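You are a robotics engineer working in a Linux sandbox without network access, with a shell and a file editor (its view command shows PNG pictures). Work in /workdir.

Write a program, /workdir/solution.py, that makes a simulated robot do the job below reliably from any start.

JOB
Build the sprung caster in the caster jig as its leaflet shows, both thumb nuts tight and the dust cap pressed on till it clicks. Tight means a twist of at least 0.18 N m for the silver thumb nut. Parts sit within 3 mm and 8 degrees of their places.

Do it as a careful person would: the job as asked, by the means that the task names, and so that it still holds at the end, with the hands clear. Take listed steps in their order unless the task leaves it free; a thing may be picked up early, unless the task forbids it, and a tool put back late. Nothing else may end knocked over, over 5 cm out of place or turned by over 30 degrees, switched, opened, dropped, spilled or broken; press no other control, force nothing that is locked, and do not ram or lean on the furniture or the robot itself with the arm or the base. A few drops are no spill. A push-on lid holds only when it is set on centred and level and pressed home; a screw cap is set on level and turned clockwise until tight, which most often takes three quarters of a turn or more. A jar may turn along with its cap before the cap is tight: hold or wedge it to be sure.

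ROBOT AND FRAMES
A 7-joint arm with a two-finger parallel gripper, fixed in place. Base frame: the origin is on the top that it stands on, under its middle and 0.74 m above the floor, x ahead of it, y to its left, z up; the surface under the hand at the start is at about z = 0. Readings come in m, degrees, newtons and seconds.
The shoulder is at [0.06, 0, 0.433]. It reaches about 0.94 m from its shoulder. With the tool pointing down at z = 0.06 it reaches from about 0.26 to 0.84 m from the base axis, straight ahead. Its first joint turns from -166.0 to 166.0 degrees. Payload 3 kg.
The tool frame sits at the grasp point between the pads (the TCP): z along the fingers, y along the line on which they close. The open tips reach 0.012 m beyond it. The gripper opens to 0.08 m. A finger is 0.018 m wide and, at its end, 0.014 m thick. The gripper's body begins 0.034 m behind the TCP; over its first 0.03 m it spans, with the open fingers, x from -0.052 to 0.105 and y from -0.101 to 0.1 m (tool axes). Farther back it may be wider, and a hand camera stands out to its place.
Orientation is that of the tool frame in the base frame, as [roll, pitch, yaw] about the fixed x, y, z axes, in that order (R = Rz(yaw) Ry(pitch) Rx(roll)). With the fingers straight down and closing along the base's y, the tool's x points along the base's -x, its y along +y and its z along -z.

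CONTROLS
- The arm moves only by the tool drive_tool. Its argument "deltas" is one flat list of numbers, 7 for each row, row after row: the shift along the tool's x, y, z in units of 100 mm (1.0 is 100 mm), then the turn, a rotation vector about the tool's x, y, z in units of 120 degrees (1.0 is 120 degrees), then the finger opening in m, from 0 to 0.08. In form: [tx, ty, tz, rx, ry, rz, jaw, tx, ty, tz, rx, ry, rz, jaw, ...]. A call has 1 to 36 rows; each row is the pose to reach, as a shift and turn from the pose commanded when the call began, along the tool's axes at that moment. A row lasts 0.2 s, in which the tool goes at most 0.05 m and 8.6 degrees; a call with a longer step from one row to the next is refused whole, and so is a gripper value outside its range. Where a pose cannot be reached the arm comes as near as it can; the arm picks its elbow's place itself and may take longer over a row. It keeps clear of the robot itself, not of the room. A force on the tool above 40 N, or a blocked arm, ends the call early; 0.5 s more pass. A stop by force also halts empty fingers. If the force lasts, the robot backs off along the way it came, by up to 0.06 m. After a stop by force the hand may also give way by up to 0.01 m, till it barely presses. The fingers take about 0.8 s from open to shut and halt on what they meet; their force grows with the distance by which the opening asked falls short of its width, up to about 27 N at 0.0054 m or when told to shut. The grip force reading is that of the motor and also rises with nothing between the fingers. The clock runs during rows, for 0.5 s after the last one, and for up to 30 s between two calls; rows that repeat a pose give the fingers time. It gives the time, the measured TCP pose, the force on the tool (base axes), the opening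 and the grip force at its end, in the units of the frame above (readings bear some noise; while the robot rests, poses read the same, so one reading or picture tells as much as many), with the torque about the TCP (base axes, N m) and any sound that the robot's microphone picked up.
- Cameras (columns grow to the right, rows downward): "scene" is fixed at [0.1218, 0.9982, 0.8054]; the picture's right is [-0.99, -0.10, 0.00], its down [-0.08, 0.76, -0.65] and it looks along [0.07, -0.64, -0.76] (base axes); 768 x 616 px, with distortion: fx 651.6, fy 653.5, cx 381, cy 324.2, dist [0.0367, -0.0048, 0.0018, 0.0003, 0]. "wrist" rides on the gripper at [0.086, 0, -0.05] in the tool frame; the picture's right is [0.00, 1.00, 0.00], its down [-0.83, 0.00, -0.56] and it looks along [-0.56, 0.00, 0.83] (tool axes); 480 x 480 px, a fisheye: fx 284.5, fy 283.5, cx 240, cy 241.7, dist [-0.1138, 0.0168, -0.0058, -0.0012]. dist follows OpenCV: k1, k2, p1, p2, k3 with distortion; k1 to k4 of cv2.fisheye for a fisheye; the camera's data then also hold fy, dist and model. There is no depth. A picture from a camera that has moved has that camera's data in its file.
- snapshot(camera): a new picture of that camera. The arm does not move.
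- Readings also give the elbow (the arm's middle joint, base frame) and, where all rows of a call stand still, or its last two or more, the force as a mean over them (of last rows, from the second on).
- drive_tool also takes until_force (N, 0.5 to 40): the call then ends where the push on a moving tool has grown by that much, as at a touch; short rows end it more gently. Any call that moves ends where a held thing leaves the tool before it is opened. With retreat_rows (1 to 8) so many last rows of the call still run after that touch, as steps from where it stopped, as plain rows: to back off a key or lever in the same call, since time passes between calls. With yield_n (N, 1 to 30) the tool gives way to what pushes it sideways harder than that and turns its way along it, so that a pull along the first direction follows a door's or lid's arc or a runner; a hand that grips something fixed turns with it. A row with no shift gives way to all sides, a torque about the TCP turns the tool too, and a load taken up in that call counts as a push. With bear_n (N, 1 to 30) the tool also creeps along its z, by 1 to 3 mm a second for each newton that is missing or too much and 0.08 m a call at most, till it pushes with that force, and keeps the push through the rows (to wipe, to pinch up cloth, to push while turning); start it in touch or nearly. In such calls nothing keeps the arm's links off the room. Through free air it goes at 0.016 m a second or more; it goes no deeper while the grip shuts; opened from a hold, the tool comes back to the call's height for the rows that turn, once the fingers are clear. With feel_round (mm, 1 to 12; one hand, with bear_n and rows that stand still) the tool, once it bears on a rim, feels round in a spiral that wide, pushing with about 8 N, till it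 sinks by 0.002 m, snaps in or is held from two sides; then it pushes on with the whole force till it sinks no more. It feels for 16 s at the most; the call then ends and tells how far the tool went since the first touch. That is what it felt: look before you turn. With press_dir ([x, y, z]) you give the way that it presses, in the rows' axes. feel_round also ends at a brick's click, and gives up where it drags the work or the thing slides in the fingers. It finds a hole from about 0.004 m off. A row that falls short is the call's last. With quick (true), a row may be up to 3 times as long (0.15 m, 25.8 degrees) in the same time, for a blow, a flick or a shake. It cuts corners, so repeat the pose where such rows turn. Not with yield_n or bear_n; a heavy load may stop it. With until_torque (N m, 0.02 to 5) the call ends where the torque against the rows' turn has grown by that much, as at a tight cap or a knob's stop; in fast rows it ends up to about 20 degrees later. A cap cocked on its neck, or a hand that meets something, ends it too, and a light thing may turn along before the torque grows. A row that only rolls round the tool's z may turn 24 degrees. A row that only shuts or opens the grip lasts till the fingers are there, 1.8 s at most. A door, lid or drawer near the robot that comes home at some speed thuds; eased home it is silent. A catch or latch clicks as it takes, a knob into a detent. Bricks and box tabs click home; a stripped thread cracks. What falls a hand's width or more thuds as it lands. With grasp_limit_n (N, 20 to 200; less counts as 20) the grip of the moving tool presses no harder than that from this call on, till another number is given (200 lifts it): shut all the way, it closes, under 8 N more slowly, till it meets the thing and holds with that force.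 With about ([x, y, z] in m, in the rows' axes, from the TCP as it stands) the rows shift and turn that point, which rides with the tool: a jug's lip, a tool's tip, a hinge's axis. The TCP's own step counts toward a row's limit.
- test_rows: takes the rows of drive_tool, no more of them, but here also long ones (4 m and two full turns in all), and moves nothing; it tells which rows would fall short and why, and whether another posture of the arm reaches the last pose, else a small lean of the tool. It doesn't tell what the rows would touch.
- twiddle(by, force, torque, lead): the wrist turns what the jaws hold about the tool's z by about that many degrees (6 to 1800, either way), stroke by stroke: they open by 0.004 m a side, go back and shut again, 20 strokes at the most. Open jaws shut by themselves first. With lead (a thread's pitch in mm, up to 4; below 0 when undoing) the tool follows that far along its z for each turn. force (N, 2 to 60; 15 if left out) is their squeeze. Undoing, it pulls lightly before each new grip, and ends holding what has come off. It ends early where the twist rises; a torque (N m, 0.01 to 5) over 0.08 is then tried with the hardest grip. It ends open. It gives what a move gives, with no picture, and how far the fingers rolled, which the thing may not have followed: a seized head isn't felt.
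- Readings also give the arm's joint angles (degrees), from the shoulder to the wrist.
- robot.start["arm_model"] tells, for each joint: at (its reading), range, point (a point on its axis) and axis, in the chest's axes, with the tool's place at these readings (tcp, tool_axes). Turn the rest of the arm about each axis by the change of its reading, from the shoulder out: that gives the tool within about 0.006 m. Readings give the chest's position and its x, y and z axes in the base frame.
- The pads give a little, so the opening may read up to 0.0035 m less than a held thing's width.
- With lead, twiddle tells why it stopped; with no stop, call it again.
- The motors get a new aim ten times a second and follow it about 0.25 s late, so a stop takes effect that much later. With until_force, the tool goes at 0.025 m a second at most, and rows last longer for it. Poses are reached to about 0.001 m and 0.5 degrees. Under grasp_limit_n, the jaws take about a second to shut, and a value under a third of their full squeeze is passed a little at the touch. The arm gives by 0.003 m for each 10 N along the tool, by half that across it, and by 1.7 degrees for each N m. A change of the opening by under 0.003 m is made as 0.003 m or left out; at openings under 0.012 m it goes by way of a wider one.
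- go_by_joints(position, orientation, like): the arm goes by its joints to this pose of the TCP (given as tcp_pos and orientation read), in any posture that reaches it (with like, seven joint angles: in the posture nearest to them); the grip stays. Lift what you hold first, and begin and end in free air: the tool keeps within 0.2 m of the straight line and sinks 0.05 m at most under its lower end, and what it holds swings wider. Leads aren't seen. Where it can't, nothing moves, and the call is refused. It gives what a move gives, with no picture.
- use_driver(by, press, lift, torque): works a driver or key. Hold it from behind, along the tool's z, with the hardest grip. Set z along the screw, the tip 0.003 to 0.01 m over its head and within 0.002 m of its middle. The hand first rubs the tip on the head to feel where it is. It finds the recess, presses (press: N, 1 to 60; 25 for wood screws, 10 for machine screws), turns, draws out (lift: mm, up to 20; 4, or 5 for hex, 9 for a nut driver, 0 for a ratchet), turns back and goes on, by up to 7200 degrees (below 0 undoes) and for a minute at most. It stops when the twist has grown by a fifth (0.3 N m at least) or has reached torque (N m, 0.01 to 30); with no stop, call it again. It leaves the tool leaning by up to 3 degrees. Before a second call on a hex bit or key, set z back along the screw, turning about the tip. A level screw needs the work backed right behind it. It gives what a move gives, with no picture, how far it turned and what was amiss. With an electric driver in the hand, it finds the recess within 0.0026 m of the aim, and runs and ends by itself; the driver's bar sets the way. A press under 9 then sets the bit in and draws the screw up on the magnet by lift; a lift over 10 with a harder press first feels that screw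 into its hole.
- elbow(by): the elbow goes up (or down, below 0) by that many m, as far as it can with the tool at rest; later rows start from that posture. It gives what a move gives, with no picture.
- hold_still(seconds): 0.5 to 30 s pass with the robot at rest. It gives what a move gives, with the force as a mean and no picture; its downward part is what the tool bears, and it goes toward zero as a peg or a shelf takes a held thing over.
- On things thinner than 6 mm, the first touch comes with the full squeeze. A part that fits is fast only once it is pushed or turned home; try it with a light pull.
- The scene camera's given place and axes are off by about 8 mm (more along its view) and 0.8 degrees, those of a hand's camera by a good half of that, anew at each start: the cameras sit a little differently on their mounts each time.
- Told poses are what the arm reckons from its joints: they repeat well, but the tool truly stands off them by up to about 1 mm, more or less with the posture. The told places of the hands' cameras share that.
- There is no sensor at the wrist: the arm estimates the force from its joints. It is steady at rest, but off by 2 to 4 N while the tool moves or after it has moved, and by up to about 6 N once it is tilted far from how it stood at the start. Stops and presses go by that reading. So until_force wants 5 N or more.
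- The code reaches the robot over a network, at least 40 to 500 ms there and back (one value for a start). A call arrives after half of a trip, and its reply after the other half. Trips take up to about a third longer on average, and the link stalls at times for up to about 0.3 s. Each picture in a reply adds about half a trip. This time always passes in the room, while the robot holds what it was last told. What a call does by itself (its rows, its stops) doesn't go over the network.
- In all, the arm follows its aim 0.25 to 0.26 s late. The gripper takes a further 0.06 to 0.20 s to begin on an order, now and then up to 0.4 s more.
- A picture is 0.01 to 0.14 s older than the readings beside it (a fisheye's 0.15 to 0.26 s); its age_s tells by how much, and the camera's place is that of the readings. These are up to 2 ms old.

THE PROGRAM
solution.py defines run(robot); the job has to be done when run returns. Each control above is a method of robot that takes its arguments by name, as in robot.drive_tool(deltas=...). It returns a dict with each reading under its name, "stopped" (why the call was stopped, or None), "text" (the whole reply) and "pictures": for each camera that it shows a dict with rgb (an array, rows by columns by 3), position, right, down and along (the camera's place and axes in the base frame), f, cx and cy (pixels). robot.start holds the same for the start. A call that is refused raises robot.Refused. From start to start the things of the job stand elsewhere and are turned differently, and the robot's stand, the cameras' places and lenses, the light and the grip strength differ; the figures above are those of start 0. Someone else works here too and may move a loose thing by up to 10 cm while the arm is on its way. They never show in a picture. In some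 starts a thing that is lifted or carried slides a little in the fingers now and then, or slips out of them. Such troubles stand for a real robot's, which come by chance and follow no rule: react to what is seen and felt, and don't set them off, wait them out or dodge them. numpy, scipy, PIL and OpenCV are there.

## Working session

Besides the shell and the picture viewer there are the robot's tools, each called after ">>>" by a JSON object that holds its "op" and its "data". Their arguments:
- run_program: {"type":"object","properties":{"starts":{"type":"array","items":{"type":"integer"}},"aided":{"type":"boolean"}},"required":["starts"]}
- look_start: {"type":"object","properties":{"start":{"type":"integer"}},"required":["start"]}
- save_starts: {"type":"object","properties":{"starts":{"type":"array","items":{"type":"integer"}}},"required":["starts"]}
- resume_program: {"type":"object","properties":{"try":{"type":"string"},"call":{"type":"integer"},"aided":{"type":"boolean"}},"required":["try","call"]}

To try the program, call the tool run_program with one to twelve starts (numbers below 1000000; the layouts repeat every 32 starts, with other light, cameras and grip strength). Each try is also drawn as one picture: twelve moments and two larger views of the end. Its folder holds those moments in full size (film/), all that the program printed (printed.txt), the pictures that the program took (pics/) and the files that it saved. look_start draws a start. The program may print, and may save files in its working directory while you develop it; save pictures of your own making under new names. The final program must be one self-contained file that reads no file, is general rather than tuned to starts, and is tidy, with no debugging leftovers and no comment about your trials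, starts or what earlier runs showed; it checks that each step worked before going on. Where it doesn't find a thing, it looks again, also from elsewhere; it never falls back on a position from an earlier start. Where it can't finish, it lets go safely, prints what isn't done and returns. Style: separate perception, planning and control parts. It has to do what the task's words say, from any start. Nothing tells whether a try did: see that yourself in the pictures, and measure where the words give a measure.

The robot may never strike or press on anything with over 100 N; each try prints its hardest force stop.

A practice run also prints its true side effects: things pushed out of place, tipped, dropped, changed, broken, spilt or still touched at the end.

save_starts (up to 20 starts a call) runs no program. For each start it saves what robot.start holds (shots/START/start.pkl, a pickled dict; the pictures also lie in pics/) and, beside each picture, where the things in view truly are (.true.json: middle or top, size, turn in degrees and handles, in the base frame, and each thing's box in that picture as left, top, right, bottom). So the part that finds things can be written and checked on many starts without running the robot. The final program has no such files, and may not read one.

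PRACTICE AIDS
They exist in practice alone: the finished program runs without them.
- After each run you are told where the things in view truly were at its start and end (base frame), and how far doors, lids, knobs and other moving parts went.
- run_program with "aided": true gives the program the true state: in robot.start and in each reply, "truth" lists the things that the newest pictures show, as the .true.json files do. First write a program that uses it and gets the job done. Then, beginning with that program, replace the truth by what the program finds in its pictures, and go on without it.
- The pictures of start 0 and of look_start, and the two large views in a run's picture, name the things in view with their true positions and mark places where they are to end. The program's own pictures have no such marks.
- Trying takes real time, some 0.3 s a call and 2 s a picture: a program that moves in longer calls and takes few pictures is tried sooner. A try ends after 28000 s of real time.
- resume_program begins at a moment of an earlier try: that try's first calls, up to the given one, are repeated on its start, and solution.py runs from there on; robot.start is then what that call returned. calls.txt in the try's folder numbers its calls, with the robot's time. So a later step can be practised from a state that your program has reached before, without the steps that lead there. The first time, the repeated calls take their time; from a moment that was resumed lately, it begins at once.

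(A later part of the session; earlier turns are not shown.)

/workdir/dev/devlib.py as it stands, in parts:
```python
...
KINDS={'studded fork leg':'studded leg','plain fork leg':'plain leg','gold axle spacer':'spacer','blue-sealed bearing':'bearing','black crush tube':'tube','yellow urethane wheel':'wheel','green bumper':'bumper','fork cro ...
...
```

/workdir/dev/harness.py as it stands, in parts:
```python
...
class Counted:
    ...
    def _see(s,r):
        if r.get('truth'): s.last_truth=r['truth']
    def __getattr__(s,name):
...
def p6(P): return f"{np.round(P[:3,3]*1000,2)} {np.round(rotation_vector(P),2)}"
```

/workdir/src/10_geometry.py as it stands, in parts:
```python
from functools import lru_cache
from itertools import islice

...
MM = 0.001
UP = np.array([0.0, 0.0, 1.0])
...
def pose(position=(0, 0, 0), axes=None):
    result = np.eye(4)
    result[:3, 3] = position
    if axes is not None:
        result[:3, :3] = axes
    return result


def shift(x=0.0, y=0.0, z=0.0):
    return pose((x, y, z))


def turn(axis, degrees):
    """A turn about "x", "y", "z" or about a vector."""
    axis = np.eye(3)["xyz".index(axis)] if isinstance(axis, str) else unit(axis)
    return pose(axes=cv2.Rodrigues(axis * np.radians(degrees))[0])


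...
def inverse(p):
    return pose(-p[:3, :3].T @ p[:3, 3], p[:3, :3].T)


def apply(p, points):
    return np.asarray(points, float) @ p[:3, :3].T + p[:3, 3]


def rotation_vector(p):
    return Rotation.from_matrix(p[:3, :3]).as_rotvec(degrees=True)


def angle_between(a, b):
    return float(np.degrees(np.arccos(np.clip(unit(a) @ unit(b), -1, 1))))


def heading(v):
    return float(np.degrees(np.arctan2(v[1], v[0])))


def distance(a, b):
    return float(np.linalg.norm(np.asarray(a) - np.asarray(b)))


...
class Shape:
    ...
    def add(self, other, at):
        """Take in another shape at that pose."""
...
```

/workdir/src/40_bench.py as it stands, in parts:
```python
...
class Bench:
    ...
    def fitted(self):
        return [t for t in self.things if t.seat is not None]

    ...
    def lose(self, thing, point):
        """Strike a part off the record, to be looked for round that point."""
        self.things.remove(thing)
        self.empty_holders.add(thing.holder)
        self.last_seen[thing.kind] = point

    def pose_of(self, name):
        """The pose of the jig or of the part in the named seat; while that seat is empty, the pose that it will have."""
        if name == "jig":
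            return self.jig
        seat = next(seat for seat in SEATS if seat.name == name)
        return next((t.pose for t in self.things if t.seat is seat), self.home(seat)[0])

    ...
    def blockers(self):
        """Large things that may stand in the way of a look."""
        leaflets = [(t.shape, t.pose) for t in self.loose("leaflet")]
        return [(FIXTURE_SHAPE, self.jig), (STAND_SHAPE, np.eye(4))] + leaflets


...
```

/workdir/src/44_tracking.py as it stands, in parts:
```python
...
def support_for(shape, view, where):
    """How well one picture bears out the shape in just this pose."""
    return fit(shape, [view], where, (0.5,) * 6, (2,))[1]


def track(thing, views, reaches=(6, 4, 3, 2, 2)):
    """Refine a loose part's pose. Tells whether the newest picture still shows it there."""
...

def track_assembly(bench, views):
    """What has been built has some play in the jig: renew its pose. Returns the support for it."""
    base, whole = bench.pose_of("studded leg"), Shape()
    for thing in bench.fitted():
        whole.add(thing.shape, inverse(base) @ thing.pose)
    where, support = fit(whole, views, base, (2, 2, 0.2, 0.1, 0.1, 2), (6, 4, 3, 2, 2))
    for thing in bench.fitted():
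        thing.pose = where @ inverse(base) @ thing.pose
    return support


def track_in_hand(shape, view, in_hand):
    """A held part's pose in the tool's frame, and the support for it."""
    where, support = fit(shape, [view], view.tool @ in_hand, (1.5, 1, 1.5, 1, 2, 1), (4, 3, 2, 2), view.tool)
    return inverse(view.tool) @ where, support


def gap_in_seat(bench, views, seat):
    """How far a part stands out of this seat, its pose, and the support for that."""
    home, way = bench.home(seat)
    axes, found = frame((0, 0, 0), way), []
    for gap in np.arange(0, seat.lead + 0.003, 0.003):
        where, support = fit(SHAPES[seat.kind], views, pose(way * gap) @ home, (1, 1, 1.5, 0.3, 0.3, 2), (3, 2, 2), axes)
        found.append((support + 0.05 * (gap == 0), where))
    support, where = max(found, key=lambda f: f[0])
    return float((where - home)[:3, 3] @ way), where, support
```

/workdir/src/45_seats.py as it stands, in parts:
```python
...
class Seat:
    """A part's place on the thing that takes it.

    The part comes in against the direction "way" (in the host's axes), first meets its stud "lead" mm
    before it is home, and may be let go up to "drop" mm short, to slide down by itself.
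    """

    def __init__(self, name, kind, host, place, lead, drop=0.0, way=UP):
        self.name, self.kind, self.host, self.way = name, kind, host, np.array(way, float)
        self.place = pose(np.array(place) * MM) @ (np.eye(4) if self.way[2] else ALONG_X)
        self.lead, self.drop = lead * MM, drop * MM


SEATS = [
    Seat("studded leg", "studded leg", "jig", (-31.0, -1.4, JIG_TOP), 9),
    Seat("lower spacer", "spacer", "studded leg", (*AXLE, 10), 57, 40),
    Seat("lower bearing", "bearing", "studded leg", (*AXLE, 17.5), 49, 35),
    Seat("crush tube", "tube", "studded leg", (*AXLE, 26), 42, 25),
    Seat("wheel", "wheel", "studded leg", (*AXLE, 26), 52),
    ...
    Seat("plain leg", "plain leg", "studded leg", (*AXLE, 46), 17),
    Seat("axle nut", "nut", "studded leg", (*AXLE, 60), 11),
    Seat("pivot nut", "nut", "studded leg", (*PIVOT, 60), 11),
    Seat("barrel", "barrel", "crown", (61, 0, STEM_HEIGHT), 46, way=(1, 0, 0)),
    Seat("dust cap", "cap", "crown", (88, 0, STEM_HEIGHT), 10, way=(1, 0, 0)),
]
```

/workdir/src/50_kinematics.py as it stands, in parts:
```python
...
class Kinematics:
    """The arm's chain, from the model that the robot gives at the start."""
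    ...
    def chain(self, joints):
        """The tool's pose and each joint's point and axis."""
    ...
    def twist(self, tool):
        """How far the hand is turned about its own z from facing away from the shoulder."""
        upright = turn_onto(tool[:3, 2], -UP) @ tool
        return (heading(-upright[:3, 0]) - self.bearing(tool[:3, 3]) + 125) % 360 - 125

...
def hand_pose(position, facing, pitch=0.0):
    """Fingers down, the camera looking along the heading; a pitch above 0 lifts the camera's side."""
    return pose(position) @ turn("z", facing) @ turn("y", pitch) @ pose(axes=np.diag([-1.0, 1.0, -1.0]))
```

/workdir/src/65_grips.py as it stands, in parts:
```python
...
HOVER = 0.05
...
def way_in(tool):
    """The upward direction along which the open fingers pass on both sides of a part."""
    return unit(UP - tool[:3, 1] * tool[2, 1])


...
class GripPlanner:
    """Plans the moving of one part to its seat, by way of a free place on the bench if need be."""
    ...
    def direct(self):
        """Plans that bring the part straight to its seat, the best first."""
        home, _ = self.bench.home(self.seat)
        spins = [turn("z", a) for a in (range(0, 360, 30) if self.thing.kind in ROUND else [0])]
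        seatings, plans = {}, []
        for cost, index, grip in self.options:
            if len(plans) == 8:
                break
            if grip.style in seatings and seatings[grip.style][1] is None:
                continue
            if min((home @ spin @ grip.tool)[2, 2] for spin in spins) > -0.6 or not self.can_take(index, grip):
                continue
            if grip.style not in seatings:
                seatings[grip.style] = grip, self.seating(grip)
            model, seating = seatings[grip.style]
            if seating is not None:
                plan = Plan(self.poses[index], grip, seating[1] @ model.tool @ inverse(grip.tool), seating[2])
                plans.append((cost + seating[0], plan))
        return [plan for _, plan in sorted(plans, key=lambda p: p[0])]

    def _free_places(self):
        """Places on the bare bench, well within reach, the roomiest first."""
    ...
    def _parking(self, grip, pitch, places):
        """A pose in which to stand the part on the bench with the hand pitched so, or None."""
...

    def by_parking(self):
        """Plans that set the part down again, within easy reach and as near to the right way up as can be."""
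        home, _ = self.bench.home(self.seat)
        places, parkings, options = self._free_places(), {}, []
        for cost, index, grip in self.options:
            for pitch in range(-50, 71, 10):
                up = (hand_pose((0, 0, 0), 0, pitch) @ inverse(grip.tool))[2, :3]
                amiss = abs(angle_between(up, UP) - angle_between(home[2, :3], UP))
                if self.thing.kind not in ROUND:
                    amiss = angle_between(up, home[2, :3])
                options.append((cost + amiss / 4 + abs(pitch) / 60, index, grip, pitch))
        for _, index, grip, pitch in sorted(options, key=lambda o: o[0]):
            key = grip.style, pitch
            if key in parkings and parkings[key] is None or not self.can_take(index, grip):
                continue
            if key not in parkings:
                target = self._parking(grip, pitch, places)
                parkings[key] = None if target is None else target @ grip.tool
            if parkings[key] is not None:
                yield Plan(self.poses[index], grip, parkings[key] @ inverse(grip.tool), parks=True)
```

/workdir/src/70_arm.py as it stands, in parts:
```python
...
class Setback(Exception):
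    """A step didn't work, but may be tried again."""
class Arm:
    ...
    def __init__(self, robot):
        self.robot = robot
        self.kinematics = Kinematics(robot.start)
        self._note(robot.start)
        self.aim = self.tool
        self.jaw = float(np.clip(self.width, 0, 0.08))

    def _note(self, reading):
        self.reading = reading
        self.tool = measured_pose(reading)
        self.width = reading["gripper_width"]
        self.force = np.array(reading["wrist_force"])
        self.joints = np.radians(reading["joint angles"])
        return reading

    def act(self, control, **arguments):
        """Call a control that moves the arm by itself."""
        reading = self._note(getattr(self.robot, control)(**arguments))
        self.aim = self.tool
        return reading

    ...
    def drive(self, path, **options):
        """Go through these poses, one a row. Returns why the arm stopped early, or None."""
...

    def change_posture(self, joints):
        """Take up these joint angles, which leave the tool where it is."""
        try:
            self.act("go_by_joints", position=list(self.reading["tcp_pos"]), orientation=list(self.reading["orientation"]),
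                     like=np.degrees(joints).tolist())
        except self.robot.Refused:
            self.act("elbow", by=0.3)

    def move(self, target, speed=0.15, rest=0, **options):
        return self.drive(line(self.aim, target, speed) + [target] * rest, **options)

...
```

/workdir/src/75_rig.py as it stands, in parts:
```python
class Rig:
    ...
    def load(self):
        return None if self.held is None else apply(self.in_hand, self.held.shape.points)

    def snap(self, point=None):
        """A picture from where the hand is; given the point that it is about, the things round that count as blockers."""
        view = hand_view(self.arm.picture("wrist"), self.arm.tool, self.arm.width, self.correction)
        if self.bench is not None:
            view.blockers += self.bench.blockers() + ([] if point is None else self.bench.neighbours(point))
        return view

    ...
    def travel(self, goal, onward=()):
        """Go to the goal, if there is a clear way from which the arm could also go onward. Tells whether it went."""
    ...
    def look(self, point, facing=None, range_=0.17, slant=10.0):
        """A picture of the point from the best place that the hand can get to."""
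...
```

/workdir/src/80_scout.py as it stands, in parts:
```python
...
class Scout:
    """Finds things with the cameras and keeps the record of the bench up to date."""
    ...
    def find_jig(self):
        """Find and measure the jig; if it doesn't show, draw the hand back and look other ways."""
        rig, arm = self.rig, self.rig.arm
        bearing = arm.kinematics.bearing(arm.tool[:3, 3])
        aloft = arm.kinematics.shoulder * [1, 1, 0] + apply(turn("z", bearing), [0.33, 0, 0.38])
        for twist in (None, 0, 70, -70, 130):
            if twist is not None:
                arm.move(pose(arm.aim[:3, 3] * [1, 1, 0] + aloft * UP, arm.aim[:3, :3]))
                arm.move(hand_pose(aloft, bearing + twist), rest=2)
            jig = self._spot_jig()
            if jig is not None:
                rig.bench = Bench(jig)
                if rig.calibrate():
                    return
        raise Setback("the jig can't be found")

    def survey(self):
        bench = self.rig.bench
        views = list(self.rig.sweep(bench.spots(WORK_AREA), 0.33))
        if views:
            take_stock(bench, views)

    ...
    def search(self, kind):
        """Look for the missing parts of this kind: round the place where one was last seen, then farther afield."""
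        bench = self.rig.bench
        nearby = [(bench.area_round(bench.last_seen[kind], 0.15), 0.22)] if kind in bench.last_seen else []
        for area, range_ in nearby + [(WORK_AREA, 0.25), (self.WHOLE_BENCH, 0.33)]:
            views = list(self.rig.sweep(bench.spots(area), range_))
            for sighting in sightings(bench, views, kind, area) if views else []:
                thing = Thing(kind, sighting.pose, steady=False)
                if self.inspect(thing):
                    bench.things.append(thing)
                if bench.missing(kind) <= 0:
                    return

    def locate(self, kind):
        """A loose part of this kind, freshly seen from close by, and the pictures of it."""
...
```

```bash
cd /workdir; cat > src/85_handler.py <<'E'


# =============================================================================
# Control: handling the parts
# =============================================================================

class Handler:
    """Takes parts, sets them down, puts them into their seats and fastens them."""

    PITCH, TIGHT = 1.25, 0.25

    def __init__(self, rig):
        self.rig, self.arm = rig, rig.arm
        self.grip = None

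    def _move(self, target, speed, **options):
        """A move that has to go through."""
        stop = self.arm.move(target, speed, **options)
        if stop:
            raise Setback(f"the hand was held up: {stop}")

    def _rise(self):
        arm = self.arm
        way = way_in(arm.aim)
        arm.move(pose(way * 0.02) @ arm.aim, 0.04)
        arm.move(pose(way * (HOVER - 0.02)) @ arm.aim, rest=2)

    def _check_hold(self):
        """Make sure that the part is still between the fingers."""
        rig = self.rig
        if self.arm.width < self.grip.width - 0.006:
            thing, rig.held = rig.held, None
            rig.bench.lose(thing, self.arm.tool[:3, 3])
            raise Setback(f"the {thing.kind} has slipped out of the fingers")

    def _follow(self, thing, views):
        views.append(self.rig.snap(thing.middle))
        if not track(thing, views):
            thing.steady = False
            raise Setback(f"the {thing.kind} is not where it was")

    def grasp(self, thing, grip, views):
        """Close the fingers on the part. Tells whether the hand could get to it at all."""
        rig, arm = self.rig, self.arm
        way = way_in(thing.pose @ grip.tool)

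        def tool(height):
            return pose(way * height) @ thing.pose @ grip.tool

        self.grip, arm.jaw = grip, grip.wide
        if not rig.travel(tool(HOVER), onward=[tool(0)]):
            return False
        self._follow(thing, views)
        try:
            self._move(tool(0.03), 0.1, rest=1)
            self._move(tool(0), 0.025, rest=2, until_force=10)
            self._follow(thing, views)
            if abs(arm.grip(0) - grip.width) > 0.004:
                raise Setback(f"the fingers closed to {arm.width / MM:.1f} mm, which is not the {thing.kind}")
        except Setback:
            thing.steady = False
            arm.grip(grip.wide)
            self._rise()
            raise
        in_hand = inverse(arm.tool) @ thing.pose
        rig.held, rig.in_hand = thing, shift(y=-apply(in_hand, grip.tool[:3, 3])[1]) @ in_hand
        return True

    def lift(self):
        self.rig.bench.empty_holders.add(self.rig.held.holder)
        self._rise()
        self._check_hold()

    def release(self):
        """Let go and draw the hand clear, with the wrist turned well back from its stops."""
        rig, arm = self.rig, self.arm
        rig.held.pose = arm.tool @ rig.in_hand
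        arm.grip(self.grip.loose)
        rig.held = None
        self._rise()
        wrist = np.degrees(arm.joints[6])
        if not -185 < wrist < 95:
            arm.move(arm.aim @ turn("z", np.clip(wrist, -150, 60) - wrist), rest=2)

    def _look_at_load(self):
        """Take a picture and renew from it how the part sits in the fingers."""
        rig = self.rig
        self._check_hold()
        view = rig.snap()
        rig.in_hand, support = track_in_hand(rig.held.shape, view, rig.in_hand)
        view.blockers.append((rig.held.shape, view.tool @ rig.in_hand))
        return view

    def park(self, target):
        """Stand the part on the bench in that pose."""
        rig, arm, thing = self.rig, self.arm, self.rig.held

        def tool(height):
            return pose(UP * height) @ target @ inverse(rig.in_hand)

        if not rig.travel(tool(HOVER), onward=[tool(0)]):
            raise Setback("there is no way to the free place")
        self._look_at_load()
        self._move(tool(0.005), 0.06, rest=1)
        arm.move(tool(-0.002), 0.004, until_force=6)
        self._check_hold()
        thing.steady = False
        self.release()

    def _seat_tool(self, seat, plan, gap):
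        """The tool's pose with the part that far out of its seat."""
        home, way = self.rig.bench.home(seat)
        return pose(way * gap) @ home @ plan.target @ inverse(self.rig.in_hand)

    def _gap(self, seat):
        home, way = self.rig.bench.home(seat)
        return float((self.arm.tool @ self.rig.in_hand - home)[:3, 3] @ way)

    def _line_up(self, seat, plan):
        """Bring the part in front of its seat, and measure both from there."""
        rig = self.rig
        if not rig.travel(self._seat_tool(seat, plan, seat.lead + 0.012), onward=[self._seat_tool(seat, plan, plan.short)]):
            raise Setback(f"there is no way to the {seat.name}'s seat")
        view = self._look_at_load()
        if rig.bench.fitted():
            track_assembly(rig.bench, [view])
        self._move(self._seat_tool(seat, plan, seat.lead + 0.002), 0.03, rest=1)

    def push(self, seat, plan):
        """Slide the part in, slowly wherever it may touch. Tells whether it got as far as it should."""
        end = plan.short or seat.bottom - seat.play
        legs = [(seat.lead - 0.005, 0.004), (end + seat.play + 0.003, 0.01), (end, 0.003)]
        for gap, speed in legs:
            if gap < self._gap(seat) and self.arm.move(self._seat_tool(seat, plan, gap), speed, until_force=seat.force):
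                break
        self._check_hold()
        return self._gap(seat) < (plan.short or seat.bottom) + 0.003

    def insert(self, seat, plan):
        for _ in range(3):
            self._line_up(seat, plan)
            if self.push(seat, plan):
                return
            self.arm.move(self._seat_tool(seat, plan, seat.lead + 0.012), 0.03)
        raise Setback(f"the {seat.name} jams")

    def _twist(self, degrees, torque):
        """Turn the gripped nut slowly clockwise. Tells whether it stood up to that torque."""
        arm = self.arm
        return bool(arm.drive([arm.aim @ turn("z", a) for a in np.arange(2, degrees + 1, 2)], until_torque=torque))

    def screw(self):
        """Run the nut down and tighten it. Tells whether it then withstands the test torque."""
        arm = self.arm
        for _ in range(8):
            arm.act("twiddle", by=720, force=15, torque=0.22, lead=self.PITCH)
            if arm.reading["stopped"]:
                arm.jaw = arm.width
                wrist = np.degrees(arm.joints[6])
                arm.move(arm.aim @ turn("z", min(wrist, 50) - wrist))
                arm.grip(0)
                self._twist(30, 0.45)
                if self._twist(20, self.TIGHT):
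                    return True
        return False

    def press(self, seat, plan):
        """Press the cap on, harder and harder. Tells whether it clicked."""
        arm = self.arm
        for force in (14, 20, 28):
            arm.move(self._seat_tool(seat, plan, self._gap(seat) - 0.01), 0.004, until_force=force)
            if arm.clicked:
                return True
        return False

    def recover(self, seat):
        """After a setback, set down whatever the hand still holds."""
        rig = self.rig
        if rig.held is not None:
            self._check_hold()
            target = GripPlanner(rig.router, rig.bench, rig.held, seat).resting_place(self.grip)
            if target is None:
                raise Setback("there is no free place on the bench")
            self.park(target)
E
cat > src/90_job.py <<'E'


# =============================================================================
# The job
# =============================================================================

class Job:
    """Builds the caster, seat after seat."""

    def __init__(self, robot):
        self.rig = Rig(robot)
        self.scout, self.handler = Scout(self.rig), Handler(self.rig)
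        self.plans = {}

    def _pick_up(self, thing, seat, views):
        planner = GripPlanner(self.rig.router, self.rig.bench, thing, seat)
        for plan in chain(planner.direct(), islice(planner.by_parking(), 8)):
            thing.pose = plan.where
            if self.handler.grasp(thing, plan.grip, views):
                self.handler.lift()
                return plan
        raise Setback(f"the hand can't get at the {thing.kind}")

    def _fasten(self, seat, plan):
        if seat.kind == "nut":
            return self.handler.screw()
        return self.handler.press(seat, plan) if seat.kind == "cap" else True

    def _fit(self, thing, seat, plan):
        """Put the held part into its seat and see that it is home; grip it and try again if it is not."""
        self.rig.arm.clicked = False
        self.handler.insert(seat, plan)
        for _ in range(3):
            fast = self._fasten(seat, plan)
            self.handler.release()
            gap, views = self.scout.check(thing, seat)
            if fast and gap < 0.002:
                thing.seat, self.plans[seat] = seat, plan
                return
            if not self.handler.grasp(thing, plan.grip, views):
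                break
            self.handler.push(seat, plan)
        raise Setback(f"the {seat.name} doesn't go home")

    def fill(self, seat):
        for _ in range(8):
            try:
                self.handler.recover(seat)
                thing, views = self.scout.locate(seat.kind)
                plan = self._pick_up(thing, seat, views)
                if plan.parks:
                    self.handler.park(plan.target)
                else:
                    return self._fit(thing, seat, plan)
            except Setback as setback:
                print(f"{seat.name}: {setback}")
        raise Setback(f"the {seat.name} could not be fitted")

    def build(self):
        self.scout.find_jig()
        self.scout.survey()
        for seat in SEATS:
            self.fill(seat)


def run(robot):
    job = Job(robot)
    try:
        job.build()
        print("The caster is built.")
    except (Setback, robot.Refused) as reason:
        print(f"Not finished: {reason}")
E
python - <<'E'
p='/workdir/src/80_scout.py'; s=open(p).read()
s+='''
    def check(self, thing, seat):
        """How far the part that was just let go stands out of its seat, and the pictures that show it."""
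        rig, bench = self.rig, self.rig.bench
        middle = apply(bench.home(seat)[0], thing.shape.middle)
        thing.pose, views = bench.home(seat)[0], []
        for attempt in range(3):
            views.append(rig.look(middle, heading(-rig.arm.aim[:3, 0]) + 90, 0.15, 35) if attempt else rig.snap(middle))
            gap, where, support = gap_in_seat(bench, views, seat)
            if support > 0.45 and (gap < 0.002 or attempt):
                thing.pose, thing.steady = where, True
                return gap, views
        bench.lose(thing, middle)
        raise Setback(f"the {seat.name} doesn't show in its seat")
'''
open(p,'w').write(s)
p='/workdir/src/10_geometry.py'; s=open(p).read()
s=s.replace('from itertools import islice','from itertools import chain, islice'); open(p,'w').write(s)
p='/workdir/src/70_arm.py'; s=open(p).read()
s=s.replace('''        self.kinematics = Kinematics(robot.start)
''','''        self.kinematics = Kinematics(robot.start)
        self.clicked = False
''')
s=s.replace('''        self.joints = np.radians(reading["joint angles"])
''','''        self.joints = np.radians(reading["joint angles"])
        self.clicked |= any(sound in str(reading.get("heard")) for sound in ("snap", "click"))
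''')
open(p,'w').write(s)
p='/workdir/src/45_seats.py'; s=open(p).read()
s=s.replace('''    before it is home, and may be let go up to "drop" mm short, to slide down by itself.
    """

    def __init__(self, name, kind, host, place, lead, drop=0.0, way=UP):''','''    before it is home, and may be let go up to "drop" mm short, to slide down by itself. A push of
    "force" newtons brings it to "bottom" mm from home, while the host may give by "play" mm.
    """

    def __init__(self, name, kind, host, place, lead, drop=0.0, way=UP, bottom=0.0, play=2.0, force=8.0):''')
s=s.replace('''        self.lead, self.drop = lead * MM, drop * MM
''','''        self.lead, self.drop, self.bottom, self.play, self.force = lead * MM, drop * MM, bottom * MM, play * MM, force
''')
s=s.replace('(*AXLE, 60), 11)','(*AXLE, 60), 11, bottom=7)').replace('(*PIVOT, 60), 11)','(*PIVOT, 60), 11, bottom=7)')
s=s.replace('46, way=(1, 0, 0))','46, way=(1, 0, 0), play=4, force=14)').replace('10, way=(1, 0, 0))','10, way=(1, 0, 0), bottom=3, play=3)')
open(p,'w').write(s)
p='/workdir/src/65_grips.py'; s=open(p).read()
s+='''
    def resting_place(self, grip):
        """A pose in which to set down the part that is held so, as near to upright as can be, or None."""
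        places = self._free_places()
        pitches = sorted(range(-50, 71, 10), key=lambda pitch: self._amiss(grip, pitch))
        return next((t for t in (self._parking(grip, pitch, places) for pitch in pitches) if t is not None), None)
'''
s=s.replace('''        home, _ = self.bench.home(self.seat)
        places, parkings, options = self._free_places(), {}, []
        for cost, index, grip in self.options:
            for pitch in range(-50, 71, 10):
                up = (hand_pose((0, 0, 0), 0, pitch) @ inverse(grip.tool))[2, :3]
                amiss = abs(angle_between(up, UP) - angle_between(home[2, :3], UP))
                if self.thing.kind not in ROUND:
                    amiss = angle_between(up, home[2, :3])
                options.append((cost + amiss / 4 + abs(pitch) / 60, index, grip, pitch))
''','''        places, parkings = self._free_places(), {}
        options = [(cost + self._amiss(grip, pitch), index, grip, pitch)
                   for cost, index, grip in self.options for pitch in range(-50, 71, 10)]
''')
s=s.replace('''    def by_parking(self):''','''    def _amiss(self, grip, pitch):
        """A cost for how far from the right way up the part comes to lie when it is set down with the hand pitched so."""
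        up, wanted = (hand_pose((0, 0, 0), 0, pitch) @ inverse(grip.tool))[2, :3], self.bench.home(self.seat)[0][2, :3]
        amiss = abs(angle_between(up, UP) - angle_between(wanted, UP)) if self.thing.kind in ROUND else angle_between(up, wanted)
        return amiss / 4 + abs(pitch) / 60

    def by_parking(self):''')
open(p,'w').write(s)
E
cat > dev/trace.py <<'E'
"""dev only: logs what the job does, saves views and checkpoints"""
import lib
from harness import *
import traceback
LOG=[]; STATE={}
def log(*a):
    R=STATE['R']; print(f"[{R.n} t{STATE['rig'].arm.reading['clock']:.0f}]",*a,file=STATE['f'],flush=True)
def mm(v): return np.round(np.asarray(v)*1000,1)
def dp(A,B,shape=None):
    m=np.zeros(3) if shape is None else shape.middle
    return f"d{mm(apply(B,m)-apply(A,m))} r{np.round(rotation_vector(B@inverse(A)),1)}"
def tru(kind,near):
    c=[t for t in getattr(STATE['R'],'last_truth',[]) if KINDS.get(t['name'])==kind]
    if not c: return ''
    t=min(c,key=lambda t:distance(t['centre'],near)); return f" TRUE{mm(t['centre']-near)} tilt {t['tilt']}"
def wrap(owner,name,after=None,before=None):
    f=getattr(owner,name)
    def g(*a,**k):
        b=before(*a,**k) if before else None
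        t=time.time()
        try: r=f(*a,**k)
        except Setback as e:
            if after: log(name,'!!',e)
            raise
        if after:
            m=after(r,b,*a,**k)
            if m is not None: log(name,m,f'({time.time()-t:.0f}s)' if time.time()-t>8 else '')
        return r
    setattr(owner,name,g)
def vn(views): return 'v'+','.join(str(getattr(v,'number','?')) for v in views)
def snapped(v,b,rig,point=None):
    v.number=STATE['R'].n
    pickle.dump(dict(tool=v.tool,width=rig.arm.width,corr=rig.correction,point=point,jig=rig.bench and rig.bench.jig,colour=rig.bench and rig.bench.colour,
        held=rig.held and rig.held.kind,in_hand=rig.in_hand,things=rig.bench and [(t.kind,t.pose,t.seat and t.seat.name,t is rig.held) for t in rig.bench.things]),open(f'v{v.number:03d}.pkl','wb'))
def install():
    if STATE.get('installed'): return
    STATE['installed']=1
    wrap(Rig,'snap',snapped)
    wrap(Rig,'calibrate',lambda r,b,rig:f'{r} {p6(rig.correction)}')
    wrap(Rig,'travel',lambda r,b,rig,goal,onward=():None if r else f'NO WAY to {mm(goal[:3,3])} twist {rig.arm.kinematics.twist(goal):.0f} lean {angle_between(goal[:3,2],-UP):.0f}')
    wrap(Arm,'change_posture',lambda r,b,arm,j:f'{b} -> {np.degrees(arm.joints).round()}',lambda arm,j:np.degrees(arm.joints).round())
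    wrap(Arm,'drive',lambda r,b,arm,path,**k:None if not r and not arm.reading.get('heard') else f"{str(r)[:70]} F{arm.force} w{arm.width*1000:.1f} {k} {arm.reading.get('heard') or ''} {[l for l in arm.reading['text'].splitlines() if 'hardest' in l]}")
    wrap(Arm,'act',lambda r,b,arm,c,**k:f"{c} {r.get('fingers rolled')} {r['stopped']} z{arm.tool[2,3]*1000:.1f} j7 {np.degrees(arm.joints[6]):.0f} {r.get('heard') or ''}")
    wrap(lib,'take_stock',lambda r,b,bench,views:vn(views)+' '+'; '.join(f'{t.kind} {mm(t.middle)}{tru(t.kind,t.middle)}' for t in bench.things if t.holder is None and t.seat is None))
    wrap(lib,'sightings',lambda r,b,bench,views,kind,area:f"{kind} {[(round(float(s.merit),2),mm(s.middle).round().tolist()) for s in r]}")
    wrap(lib,'track',lambda r,b,t,views,*a:f"{t.kind} {vn(views)} {r} {dp(b,t.pose,t.shape)} s{support_for(t.shape,views[-1],t.pose):.2f}{tru(t.kind,t.middle)}",lambda t,*a:t.pose)
    wrap(Scout,'inspect',lambda r,b,s,t:f"{t.kind} {r and vn(r)} {dp(b,t.pose,t.shape)} at {mm(t.middle)} tilt {angle_between(t.pose[:3,2],UP):.0f} steady {t.steady} s{r and round(fit(t.shape,r,t.pose,(.1,)*6,(2,))[1],2)}{tru(t.kind,t.middle)}",lambda s,t:t.pose)
    wrap(lib,'track_assembly',lambda r,b,bench,views:f"{vn(views)} {dp(b,bench.pose_of('studded leg'))} s{r:.2f}",lambda bench,views:bench.pose_of('studded leg'))
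    wrap(lib,'track_in_hand',lambda r,b,shape,view,ih,*a:f"{vn([view])} {dp(ih,r[0],shape)} s{r[1]:.2f}")
    wrap(lib,'gap_in_seat',lambda r,b,bench,views,seat:f"{seat.name} {vn(views)} gap {r[0]*1000:.1f} {dp(bench.home(seat)[0],r[1])} s{r[2]:.2f}{tru(seat.kind,apply(r[1],SHAPES[seat.kind].middle))}")
    wrap(Handler,'grasp',lambda r,b,h,t,g,v:f"{t.kind} {r} style {g.style} w{h.arm.width*1000:.1f} twist {h.arm.kinematics.twist(h.arm.tool):.0f} lean {angle_between(h.arm.tool[:3,2],-UP):.0f}")
    wrap(Handler,'push',lambda r,b,h,seat,plan:f"{seat.name} {r} gap {h._gap(seat)*1000:.1f} short {plan.short*1000:.0f} twist {h.arm.kinematics.twist(h.arm.tool):.0f} F{h.arm.force}")
    wrap(Handler,'park',lambda r,b,h,*a:'done')
    wrap(Handler,'_twist',lambda r,b,h,d,t:f'{t} {r} turned {np.degrees(h.arm.joints[6]-b):.0f}',lambda h,d,t:h.arm.joints[6])
    wrap(Handler,'_check_hold',lambda *a:None)
    def ck(job,seat):
        log('=====',seat.name); R=job.rig.arm.robot; job.rig.arm.robot=None
        try: pickle.dump((R.n,job,SEATS),open(f'ck{SEATS.index(seat):02d}.pkl','wb'))
        finally: job.rig.arm.robot=R
    wrap(Job,'fill',lambda *a:None,ck)
def begin(robot,job=None,n=0):
    install(); R=STATE['R']=Counted(robot,n); STATE['f']=open('log.txt','a')
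    if job is None: job=Job(R)
    job.rig.arm.robot=R; STATE['rig']=job.rig
    return job
def traced_run(robot):
    t0=time.time(); job=begin(robot); lib.Job=lambda r:job
    try: lib.run(STATE['R'])
    except Exception: log(traceback.format_exc()); print(traceback.format_exc()[-300:])
    log('END'); print(f'real {time.time()-t0:.0f}s')
def resumed(robot,path):
    n,job,seats=pickle.load(open(path,'rb')); SEATS[:]=seats
    for t in job.rig.bench.things: t.shape=SHAPES[t.kind]
    return begin(robot,job,n)
E
cat > solution.py <<'E'
import sys; sys.path.insert(0,'/workdir/dev')
import importlib.util
spec=importlib.util.spec_from_file_location('tracing','/workdir/dev/trace.py'); tracing=importlib.util.module_from_spec(spec); spec.loader.exec_module(tracing)
def run(robot): tracing.traced_run(robot)
E
git mv 2>/dev/null; mv dev/trace.py dev/tracing.py; cat > solution.py <<'E'
import sys; sys.path.insert(0,'/workdir/dev')
import tracing
def run(robot): tracing.traced_run(robot)
E
cd dev && python -c "import tracing; tracing.install()"; cat ../runs/029_start109/calls.txt | head -12; ls ../runs/029_start109/pics | head -8
```

```text
1 0.6 s test_rows
2 2.8 s drive_tool
3 4.2 s elbow
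4 4.3 s snapshot
5 4.5 s test_rows
6 7.3 s drive_tool
7 8.9 s elbow
8 9.0 s snapshot
9 9.2 s test_rows
10 11.4 s drive_tool
11 11.5 s snapshot
12 11.8 s test_rows
000_scene.json
000_scene.png
000_wrist.json
000_wrist.png
004_wrist.json
004_wrist.png
009_wrist.json
009_wrist.png
```

>>> {"op": "run_program", "data": {"starts": [10,39,44], "aided": true}}

```text
start 10: the program ran to its end; ended at 64 s after 47 calls; force stops 0; side effects: none; picture: runs/030_start10/film.png
truly, at the start (base frame, m): studded fork leg middle [0.446, 0.293, 0.032], turned -78.0 degrees; plain fork leg middle [0.316, -0.051, 0.021], turned -122.0 degrees; gold axle spacer middle [0.678, 0.404, 0.022], turned -123.0 degrees; blue-sealed bearing middle [0.737, 0.366, 0.022], turned -123.0 degrees; gold axle spacer middle [0.648, 0.358, 0.022], turned -123.0 degrees; blue-sealed bearing middle [0.707, 0.32, 0.022], turned -123.0 degrees; black crush tube middle [0.534, 0.328, 0.023], turned -123.0 degrees; yellow urethane wheel middle [0.589, 0.115, 0.015], turned 1.0 degrees; green bumper middle [0.485, 0.004, 0.02], turned 164.0 degrees; fork crown middle [0.376, -0.085, 0.03], turned 79.0 degrees; stem barrel middle [0.467, -0.082, 0.026], turned -137.0 degrees; silver thumb nut middle [0.716, 0.163, 0.008], turned -154.0 degrees; silver thumb nut middle [0.252, 0.119, 0.008], turned 91.0 degrees; black dust cap middle [0.435, -0.132, 0.026], turned 64.0 degrees; caster leaflet middle [0.707, -0.118, 0.133], turned -136.0 degrees; narrow caster kitting board middle [0.375, -0.088, 0.012], turned -122.0 degrees
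truly, at the end (base frame, m): studded fork leg middle [0.446, 0.293, 0.032], turned -78.0 degrees; plain fork leg middle [0.316, -0.051, 0.021], turned -122.0 degrees; gold axle spacer middle [0.678, 0.404, 0.022], turned -123.0 degrees; blue-sealed bearing middle [0.737, 0.366, 0.022], turned -123.0 degrees; gold axle spacer middle [0.648, 0.358, 0.022], turned -123.0 degrees; blue-sealed bearing middle [0.707, 0.32, 0.022], turned -123.0 degrees; black crush tube middle [0.534, 0.328, 0.023], turned -123.0 degrees; yellow urethane wheel middle [0.589, 0.115, 0.015], turned 1.0 degrees; green bumper middle [0.485, 0.004, 0.02], turned 164.0 degrees; fork crown middle [0.376, -0.085, 0.03], turned 79.0 degrees; stem barrel middle [0.467, -0.082, 0.026], turned -137.0 degrees; silver thumb nut middle [0.716, 0.163, 0.008], turned -154.0 degrees; silver thumb nut middle [0.252, 0.119, 0.008], turned 91.0 degrees; black dust cap middle [0.435, -0.132, 0.026], turned 64.0 degrees; red ball grip middle [0.9, 0.433, 0.037], turned -135.0 degrees; wide caster kitting board middle [0.635, 0.337, 0.012], turned -123.0 degrees
le "/workdir/dev/tracing.py", line 58, in ck
    try: pickle.dump((R.n,job,SEATS),open(f'ck{SEATS.index(seat):02d}.pkl','wb'))
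         ~~~~~~~~~~~^^^^^^^^^^^^^^^^^^^^^^^^^^^^^^^^^^^^^^^^^^^^^^^^^^^^^^^^^^^^^
_pickle.PicklingError: Can't pickle <class 'lib.Job'>: it's not the same object as lib.Job

real 99s

start 39: the program ran to its end; ended at 69 s after 47 calls; force stops 0; side effects: none; picture: runs/030_start39/film.png
truly, at the start (base frame, m): studded fork leg middle [0.53, 0.417, 0.049], turned 113.0 degrees; plain fork leg middle [0.312, -0.044, 0.021], turned -124.0 degrees; gold axle spacer middle [0.634, 0.436, 0.022], turned -114.0 degrees; blue-sealed bearing middle [0.698, 0.408, 0.022], turned -114.0 degrees; gold axle spacer middle [0.612, 0.386, 0.022], turned -114.0 degrees; blue-sealed bearing middle [0.676, 0.358, 0.022], turned -114.0 degrees; black crush tube middle [0.504, 0.339, 0.023], turned -114.0 degrees; yellow urethane wheel middle [0.492, 0.044, 0.015], turned 76.0 degrees; green bumper middle [0.548, 0.117, 0.02], turned 176.0 degrees; fork crown middle [0.371, -0.08, 0.03], turned 78.0 degrees; stem barrel middle [0.462, -0.079, 0.026], turned -138.0 degrees; silver thumb nut middle [0.694, 0.103, 0.008], turned 24.0 degrees; silver thumb nut middle [0.323, 0.163, 0.008], turned 20.0 degrees; black dust cap middle [0.429, -0.128, 0.026], turned 63.0 degrees; wide caster kitting board middle [0.602, 0.363, 0.012], turned -114.0 degrees; narrow caster kitting board middle [0.369, -0.083, 0.012], turned -124.0 degrees
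truly, at the end (base frame, m): studded fork leg middle [0.53, 0.417, 0.049], turned 113.0 degrees; plain fork leg middle [0.312, -0.044, 0.021], turned -124.0 degrees; gold axle spacer middle [0.634, 0.436, 0.022], turned -114.0 degrees; blue-sealed bearing middle [0.698, 0.408, 0.022], turned -114.0 degrees; gold axle spacer middle [0.612, 0.386, 0.022], turned -114.0 degrees; blue-sealed bearing middle [0.676, 0.358, 0.022], turned -114.0 degrees; black crush tube middle [0.504, 0.339, 0.023], turned -114.0 degrees; yellow urethane wheel middle [0.492, 0.044, 0.015], turned 76.0 degrees; green bumper middle [0.548, 0.117, 0.02], turned 176.0 degrees; fork crown middle [0.371, -0.08, 0.03], turned 78.0 degrees; stem barrel middle [0.462, -0.079, 0.026], turned -138.0 degrees; silver thumb nut middle [0.694, 0.103, 0.008], turned 24.0 degrees; silver thumb nut middle [0.323, 0.163, 0.008], turned 20.0 degrees; black dust cap middle [0.429, -0.128, 0.026], turned 63.0 degrees; red ball grip middle [0.9, 0.433, 0.037], turned -135.0 degrees; wide caster kitting board middle [0.602, 0.363, 0.012], turned -114.0 degrees
le "/workdir/dev/tracing.py", line 58, in ck
    try: pickle.dump((R.n,job,SEATS),open(f'ck{SEATS.index(seat):02d}.pkl','wb'))
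         ~~~~~~~~~~~^^^^^^^^^^^^^^^^^^^^^^^^^^^^^^^^^^^^^^^^^^^^^^^^^^^^^^^^^^^^^
_pickle.PicklingError: Can't pickle <class 'lib.Job'>: it's not the same object as lib.Job

real 102s

start 44: the program ran to its end; ended at 55 s after 45 calls; force stops 0; side effects: none; picture: runs/030_start44/film.png
truly, at the start (base frame, m): studded fork leg middle [0.578, 0.08, 0.032], turned -3.0 degrees; plain fork leg middle [0.782, 0.301, 0.021], turned 16.0 degrees; gold axle spacer middle [0.255, 0.245, 0.022], turned 0.0 degrees; blue-sealed bearing middle [0.255, 0.315, 0.022], turned 0.0 degrees; gold axle spacer middle [0.31, 0.245, 0.022], turned 0.0 degrees; blue-sealed bearing middle [0.31, 0.315, 0.022], turned 0.0 degrees; black crush tube middle [0.397, 0.165, 0.023], turned 0.0 degrees; yellow urethane wheel middle [0.324, 0.023, 0.015], turned 88.0 degrees; green bumper middle [0.304, 0.211, 0.03], turned -2.0 degrees; fork crown middle [0.76, 0.367, 0.03], turned -142.0 degrees; stem barrel middle [0.691, 0.425, 0.026], turned 1.0 degrees; silver thumb nut middle [0.194, 0.294, 0.008], turned -13.0 degrees; silver thumb nut middle [0.673, 0.138, 0.008], turned 82.0 degrees; black dust cap middle [0.747, 0.441, 0.026], turned -158.0 degrees
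truly, at the end (base frame, m): studded fork leg middle [0.578, 0.08, 0.032], turned -3.0 degrees; plain fork leg middle [0.782, 0.301, 0.021], turned 16.0 degrees; gold axle spacer middle [0.255, 0.245, 0.022], turned 0.0 degrees; blue-sealed bearing middle [0.255, 0.315, 0.022], turned 0.0 degrees; gold axle spacer middle [0.31, 0.245, 0.022], turned 0.0 degrees; blue-sealed bearing middle [0.31, 0.315, 0.022], turned 0.0 degrees; black crush tube middle [0.397, 0.165, 0.023], turned 0.0 degrees; yellow urethane wheel middle [0.324, 0.023, 0.015], turned 88.0 degrees; green bumper middle [0.304, 0.211, 0.03], turned -2.0 degrees; fork crown middle [0.76, 0.367, 0.03], turned -142.0 degrees; stem barrel middle [0.691, 0.425, 0.026], turned 1.0 degrees; silver thumb nut middle [0.194, 0.294, 0.008], turned -13.0 degrees; silver thumb nut middle [0.673, 0.138, 0.008], turned 82.0 degrees; black dust cap middle [0.747, 0.441, 0.026], turned -158.0 degrees; wide caster kitting board middle [0.335, 0.245, 0.012], turned 0.0 degrees
le "/workdir/dev/tracing.py", line 58, in ck
    try: pickle.dump((R.n,job,SEATS),open(f'ck{SEATS.index(seat):02d}.pkl','wb'))
         ~~~~~~~~~~~^^^^^^^^^^^^^^^^^^^^^^^^^^^^^^^^^^^^^^^^^^^^^^^^^^^^^^^^^^^^^
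_pickle.PicklingError: Can't pickle <class 'lib.Job'>: it's not the same object as lib.Job

real 87s
```

```bash
cd /workdir; python - <<'E'
p='dev/tracing.py'; s=open(p).read()
s=s.replace("""    t0=time.time(); job=begin(robot); lib.Job=lambda r:job
""","""    t0=time.time(); job=begin(robot); Job.__init__=lambda s,r:s.__dict__.update(job.__dict__)
""")
open(p,'w').write(s)
E
cat runs/030_start10/log.txt | head -8 | cut -c1-400
```

```text
[21 t22] act go_by_joints None None z121.3 j7 -46  
[21 t22] change_posture [ 13.  28.  16. 134. -50.  36. -28.] -> [ 49.  27. -18. 137. -24.  26. -46.] 
[24 t24] calibrate True [ 0.76 -1.77  6.65] [-0.27  0.18 -0.49] (33s)
[40 t47] act go_by_joints None None z264.8 j7 -62  
[40 t47] change_posture [ 41.  40.  16.  86. -22.  62. -54.] -> [ 57.  38.  -4.  87.  -8.  59. -62.] 
[44 t57] act go_by_joints None None z267.5 j7 -50  
[44 t57] change_posture [  2. -21. -43. 162. -35.  43. -38.] -> [-30. -16.  -9. 163. -19.  38. -50.] 
[47 t64] sightings studded leg [(0.82, [447.0, 292.0, 30.0])] 
```

>>> {"op": "run_program", "data": {"starts": [10,39], "aided": true}}

```text
start 10: the program ran to its end; ended at 1264 s after 713 calls; force stops 0; side effects: none; picture: runs/031_start10/film.png
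truly, at the start (base frame, m): studded fork leg middle [0.446, 0.293, 0.032], turned -78.0 degrees; plain fork leg middle [0.316, -0.051, 0.021], turned -122.0 degrees; gold axle spacer middle [0.678, 0.404, 0.022], turned -123.0 degrees; blue-sealed bearing middle [0.737, 0.366, 0.022], turned -123.0 degrees; gold axle spacer middle [0.648, 0.358, 0.022], turned -123.0 degrees; blue-sealed bearing middle [0.707, 0.32, 0.022], turned -123.0 degrees; black crush tube middle [0.534, 0.328, 0.023], turned -123.0 degrees; yellow urethane wheel middle [0.589, 0.115, 0.015], turned 1.0 degrees; green bumper middle [0.485, 0.004, 0.02], turned 164.0 degrees; fork crown middle [0.376, -0.085, 0.03], turned 79.0 degrees; stem barrel middle [0.467, -0.082, 0.026], turned -137.0 degrees; silver thumb nut middle [0.716, 0.163, 0.008], turned -154.0 degrees; silver thumb nut middle [0.252, 0.119, 0.008], turned 91.0 degrees; black dust cap middle [0.435, -0.132, 0.026], turned 64.0 degrees; caster leaflet middle [0.707, -0.118, 0.133], turned -136.0 degrees; narrow caster kitting board middle [0.375, -0.088, 0.012], turned -122.0 degrees
truly, at the end (base frame, m): studded fork leg middle [0.476, 0.149, 0.06], turned -135.0 degrees; plain fork leg middle [0.316, -0.051, 0.021], turned -122.0 degrees; gold axle spacer middle [0.678, 0.404, 0.022], turned -123.0 degrees; blue-sealed bearing middle [0.495, 0.175, 0.071], turned -127.0 degrees; yellow urethane wheel middle [0.496, 0.176, 0.054], turned 5.0 degrees; green bumper middle [0.485, 0.004, 0.02], turned 164.0 degrees; fork crown middle [0.376, -0.085, 0.03], turned 79.0 degrees; stem barrel middle [0.467, -0.082, 0.026], turned -137.0 degrees; silver thumb nut middle [0.716, 0.163, 0.008], turned -154.0 degrees; silver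 thumb nut middle [0.252, 0.119, 0.008], turned 91.0 degrees; black dust cap middle [0.435, -0.132, 0.026], turned 64.0 degrees; narrow caster kitting board middle [0.375, -0.088, 0.012], turned -122.0 degrees; caster leaflet middle [0.707, -0.118, 0.133], turned -136.0 degrees
upper bearing: the hand was held up: stopped in row 7: the force on the tool changed by as much as was asked; the commanded pose now lies on the row's line, as far along as the tool got
upper bearing: no bearing can be found
upper bearing: there is no place to look from
upper bearing: there is no place to look from
upper bearing: no bearing can be found
upper bearing: no bearing can be found
upper bearing: there is no place to look from
upper bearing: there is no place to look from
Not finished: the upper bearing could not be fitted
real 1468s

start 39: the program ran to its end; ended at 239 s after 150 calls; force stops 0; side effects: caster tube is still touched; picture: runs/031_start39/film.png
truly, at the start (base frame, m): studded fork leg middle [0.53, 0.417, 0.049], turned 113.0 degrees; plain fork leg middle [0.312, -0.044, 0.021], turned -124.0 degrees; gold axle spacer middle [0.634, 0.436, 0.022], turned -114.0 degrees; blue-sealed bearing middle [0.698, 0.408, 0.022], turned -114.0 degrees; gold axle spacer middle [0.612, 0.386, 0.022], turned -114.0 degrees; blue-sealed bearing middle [0.676, 0.358, 0.022], turned -114.0 degrees; black crush tube middle [0.504, 0.339, 0.023], turned -114.0 degrees; yellow urethane wheel middle [0.492, 0.044, 0.015], turned 76.0 degrees; green bumper middle [0.548, 0.117, 0.02], turned 176.0 degrees; fork crown middle [0.371, -0.08, 0.03], turned 78.0 degrees; stem barrel middle [0.462, -0.079, 0.026], turned -138.0 degrees; silver thumb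 nut middle [0.694, 0.103, 0.008], turned 24.0 degrees; silver thumb nut middle [0.323, 0.163, 0.008], turned 20.0 degrees; black dust cap middle [0.429, -0.128, 0.026], turned 63.0 degrees; wide caster kitting board middle [0.602, 0.363, 0.012], turned -114.0 degrees; narrow caster kitting board middle [0.369, -0.083, 0.012], turned -124.0 degrees
truly, at the end (base frame, m): studded fork leg middle [0.476, 0.15, 0.06], turned -134.0 degrees; gold axle spacer middle [0.634, 0.437, 0.022], turned -114.0 degrees; blue-sealed bearing middle [0.698, 0.408, 0.022], turned -114.0 degrees; blue-sealed bearing middle [0.494, 0.177, 0.046], turned -120.0 degrees; black crush tube middle [0.492, 0.174, 0.11], turned -130.0 degrees; yellow urethane wheel middle [0.492, 0.044, 0.015], turned 76.0 degrees; green bumper middle [0.548, 0.117, 0.02], turned 176.0 degrees; silver thumb nut middle [0.694, 0.103, 0.008], turned 24.0 degrees; silver thumb nut middle [0.323, 0.163, 0.008], turned 20.0 degrees; wide caster kitting board middle [0.601, 0.364, 0.012], turned -114.0 degrees; narrow caster kitting board middle [0.369, -0.083, 0.012], turned -124.0 degrees; caster leaflet middle [0.722, -0.153, 0.133], turned -136.0 degrees
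crush tube: the crush tube jams
crush tube: there is no free place on the bench
crush tube: there is no free place on the bench
crush tube: there is no free place on the bench
crush tube: there is no free place on the bench
crush tube: there is no free place on the bench
crush tube: there is no free place on the bench
crush tube: there is no free place on the bench
Not finished: the crush tube could not be fitted
real 345s
```

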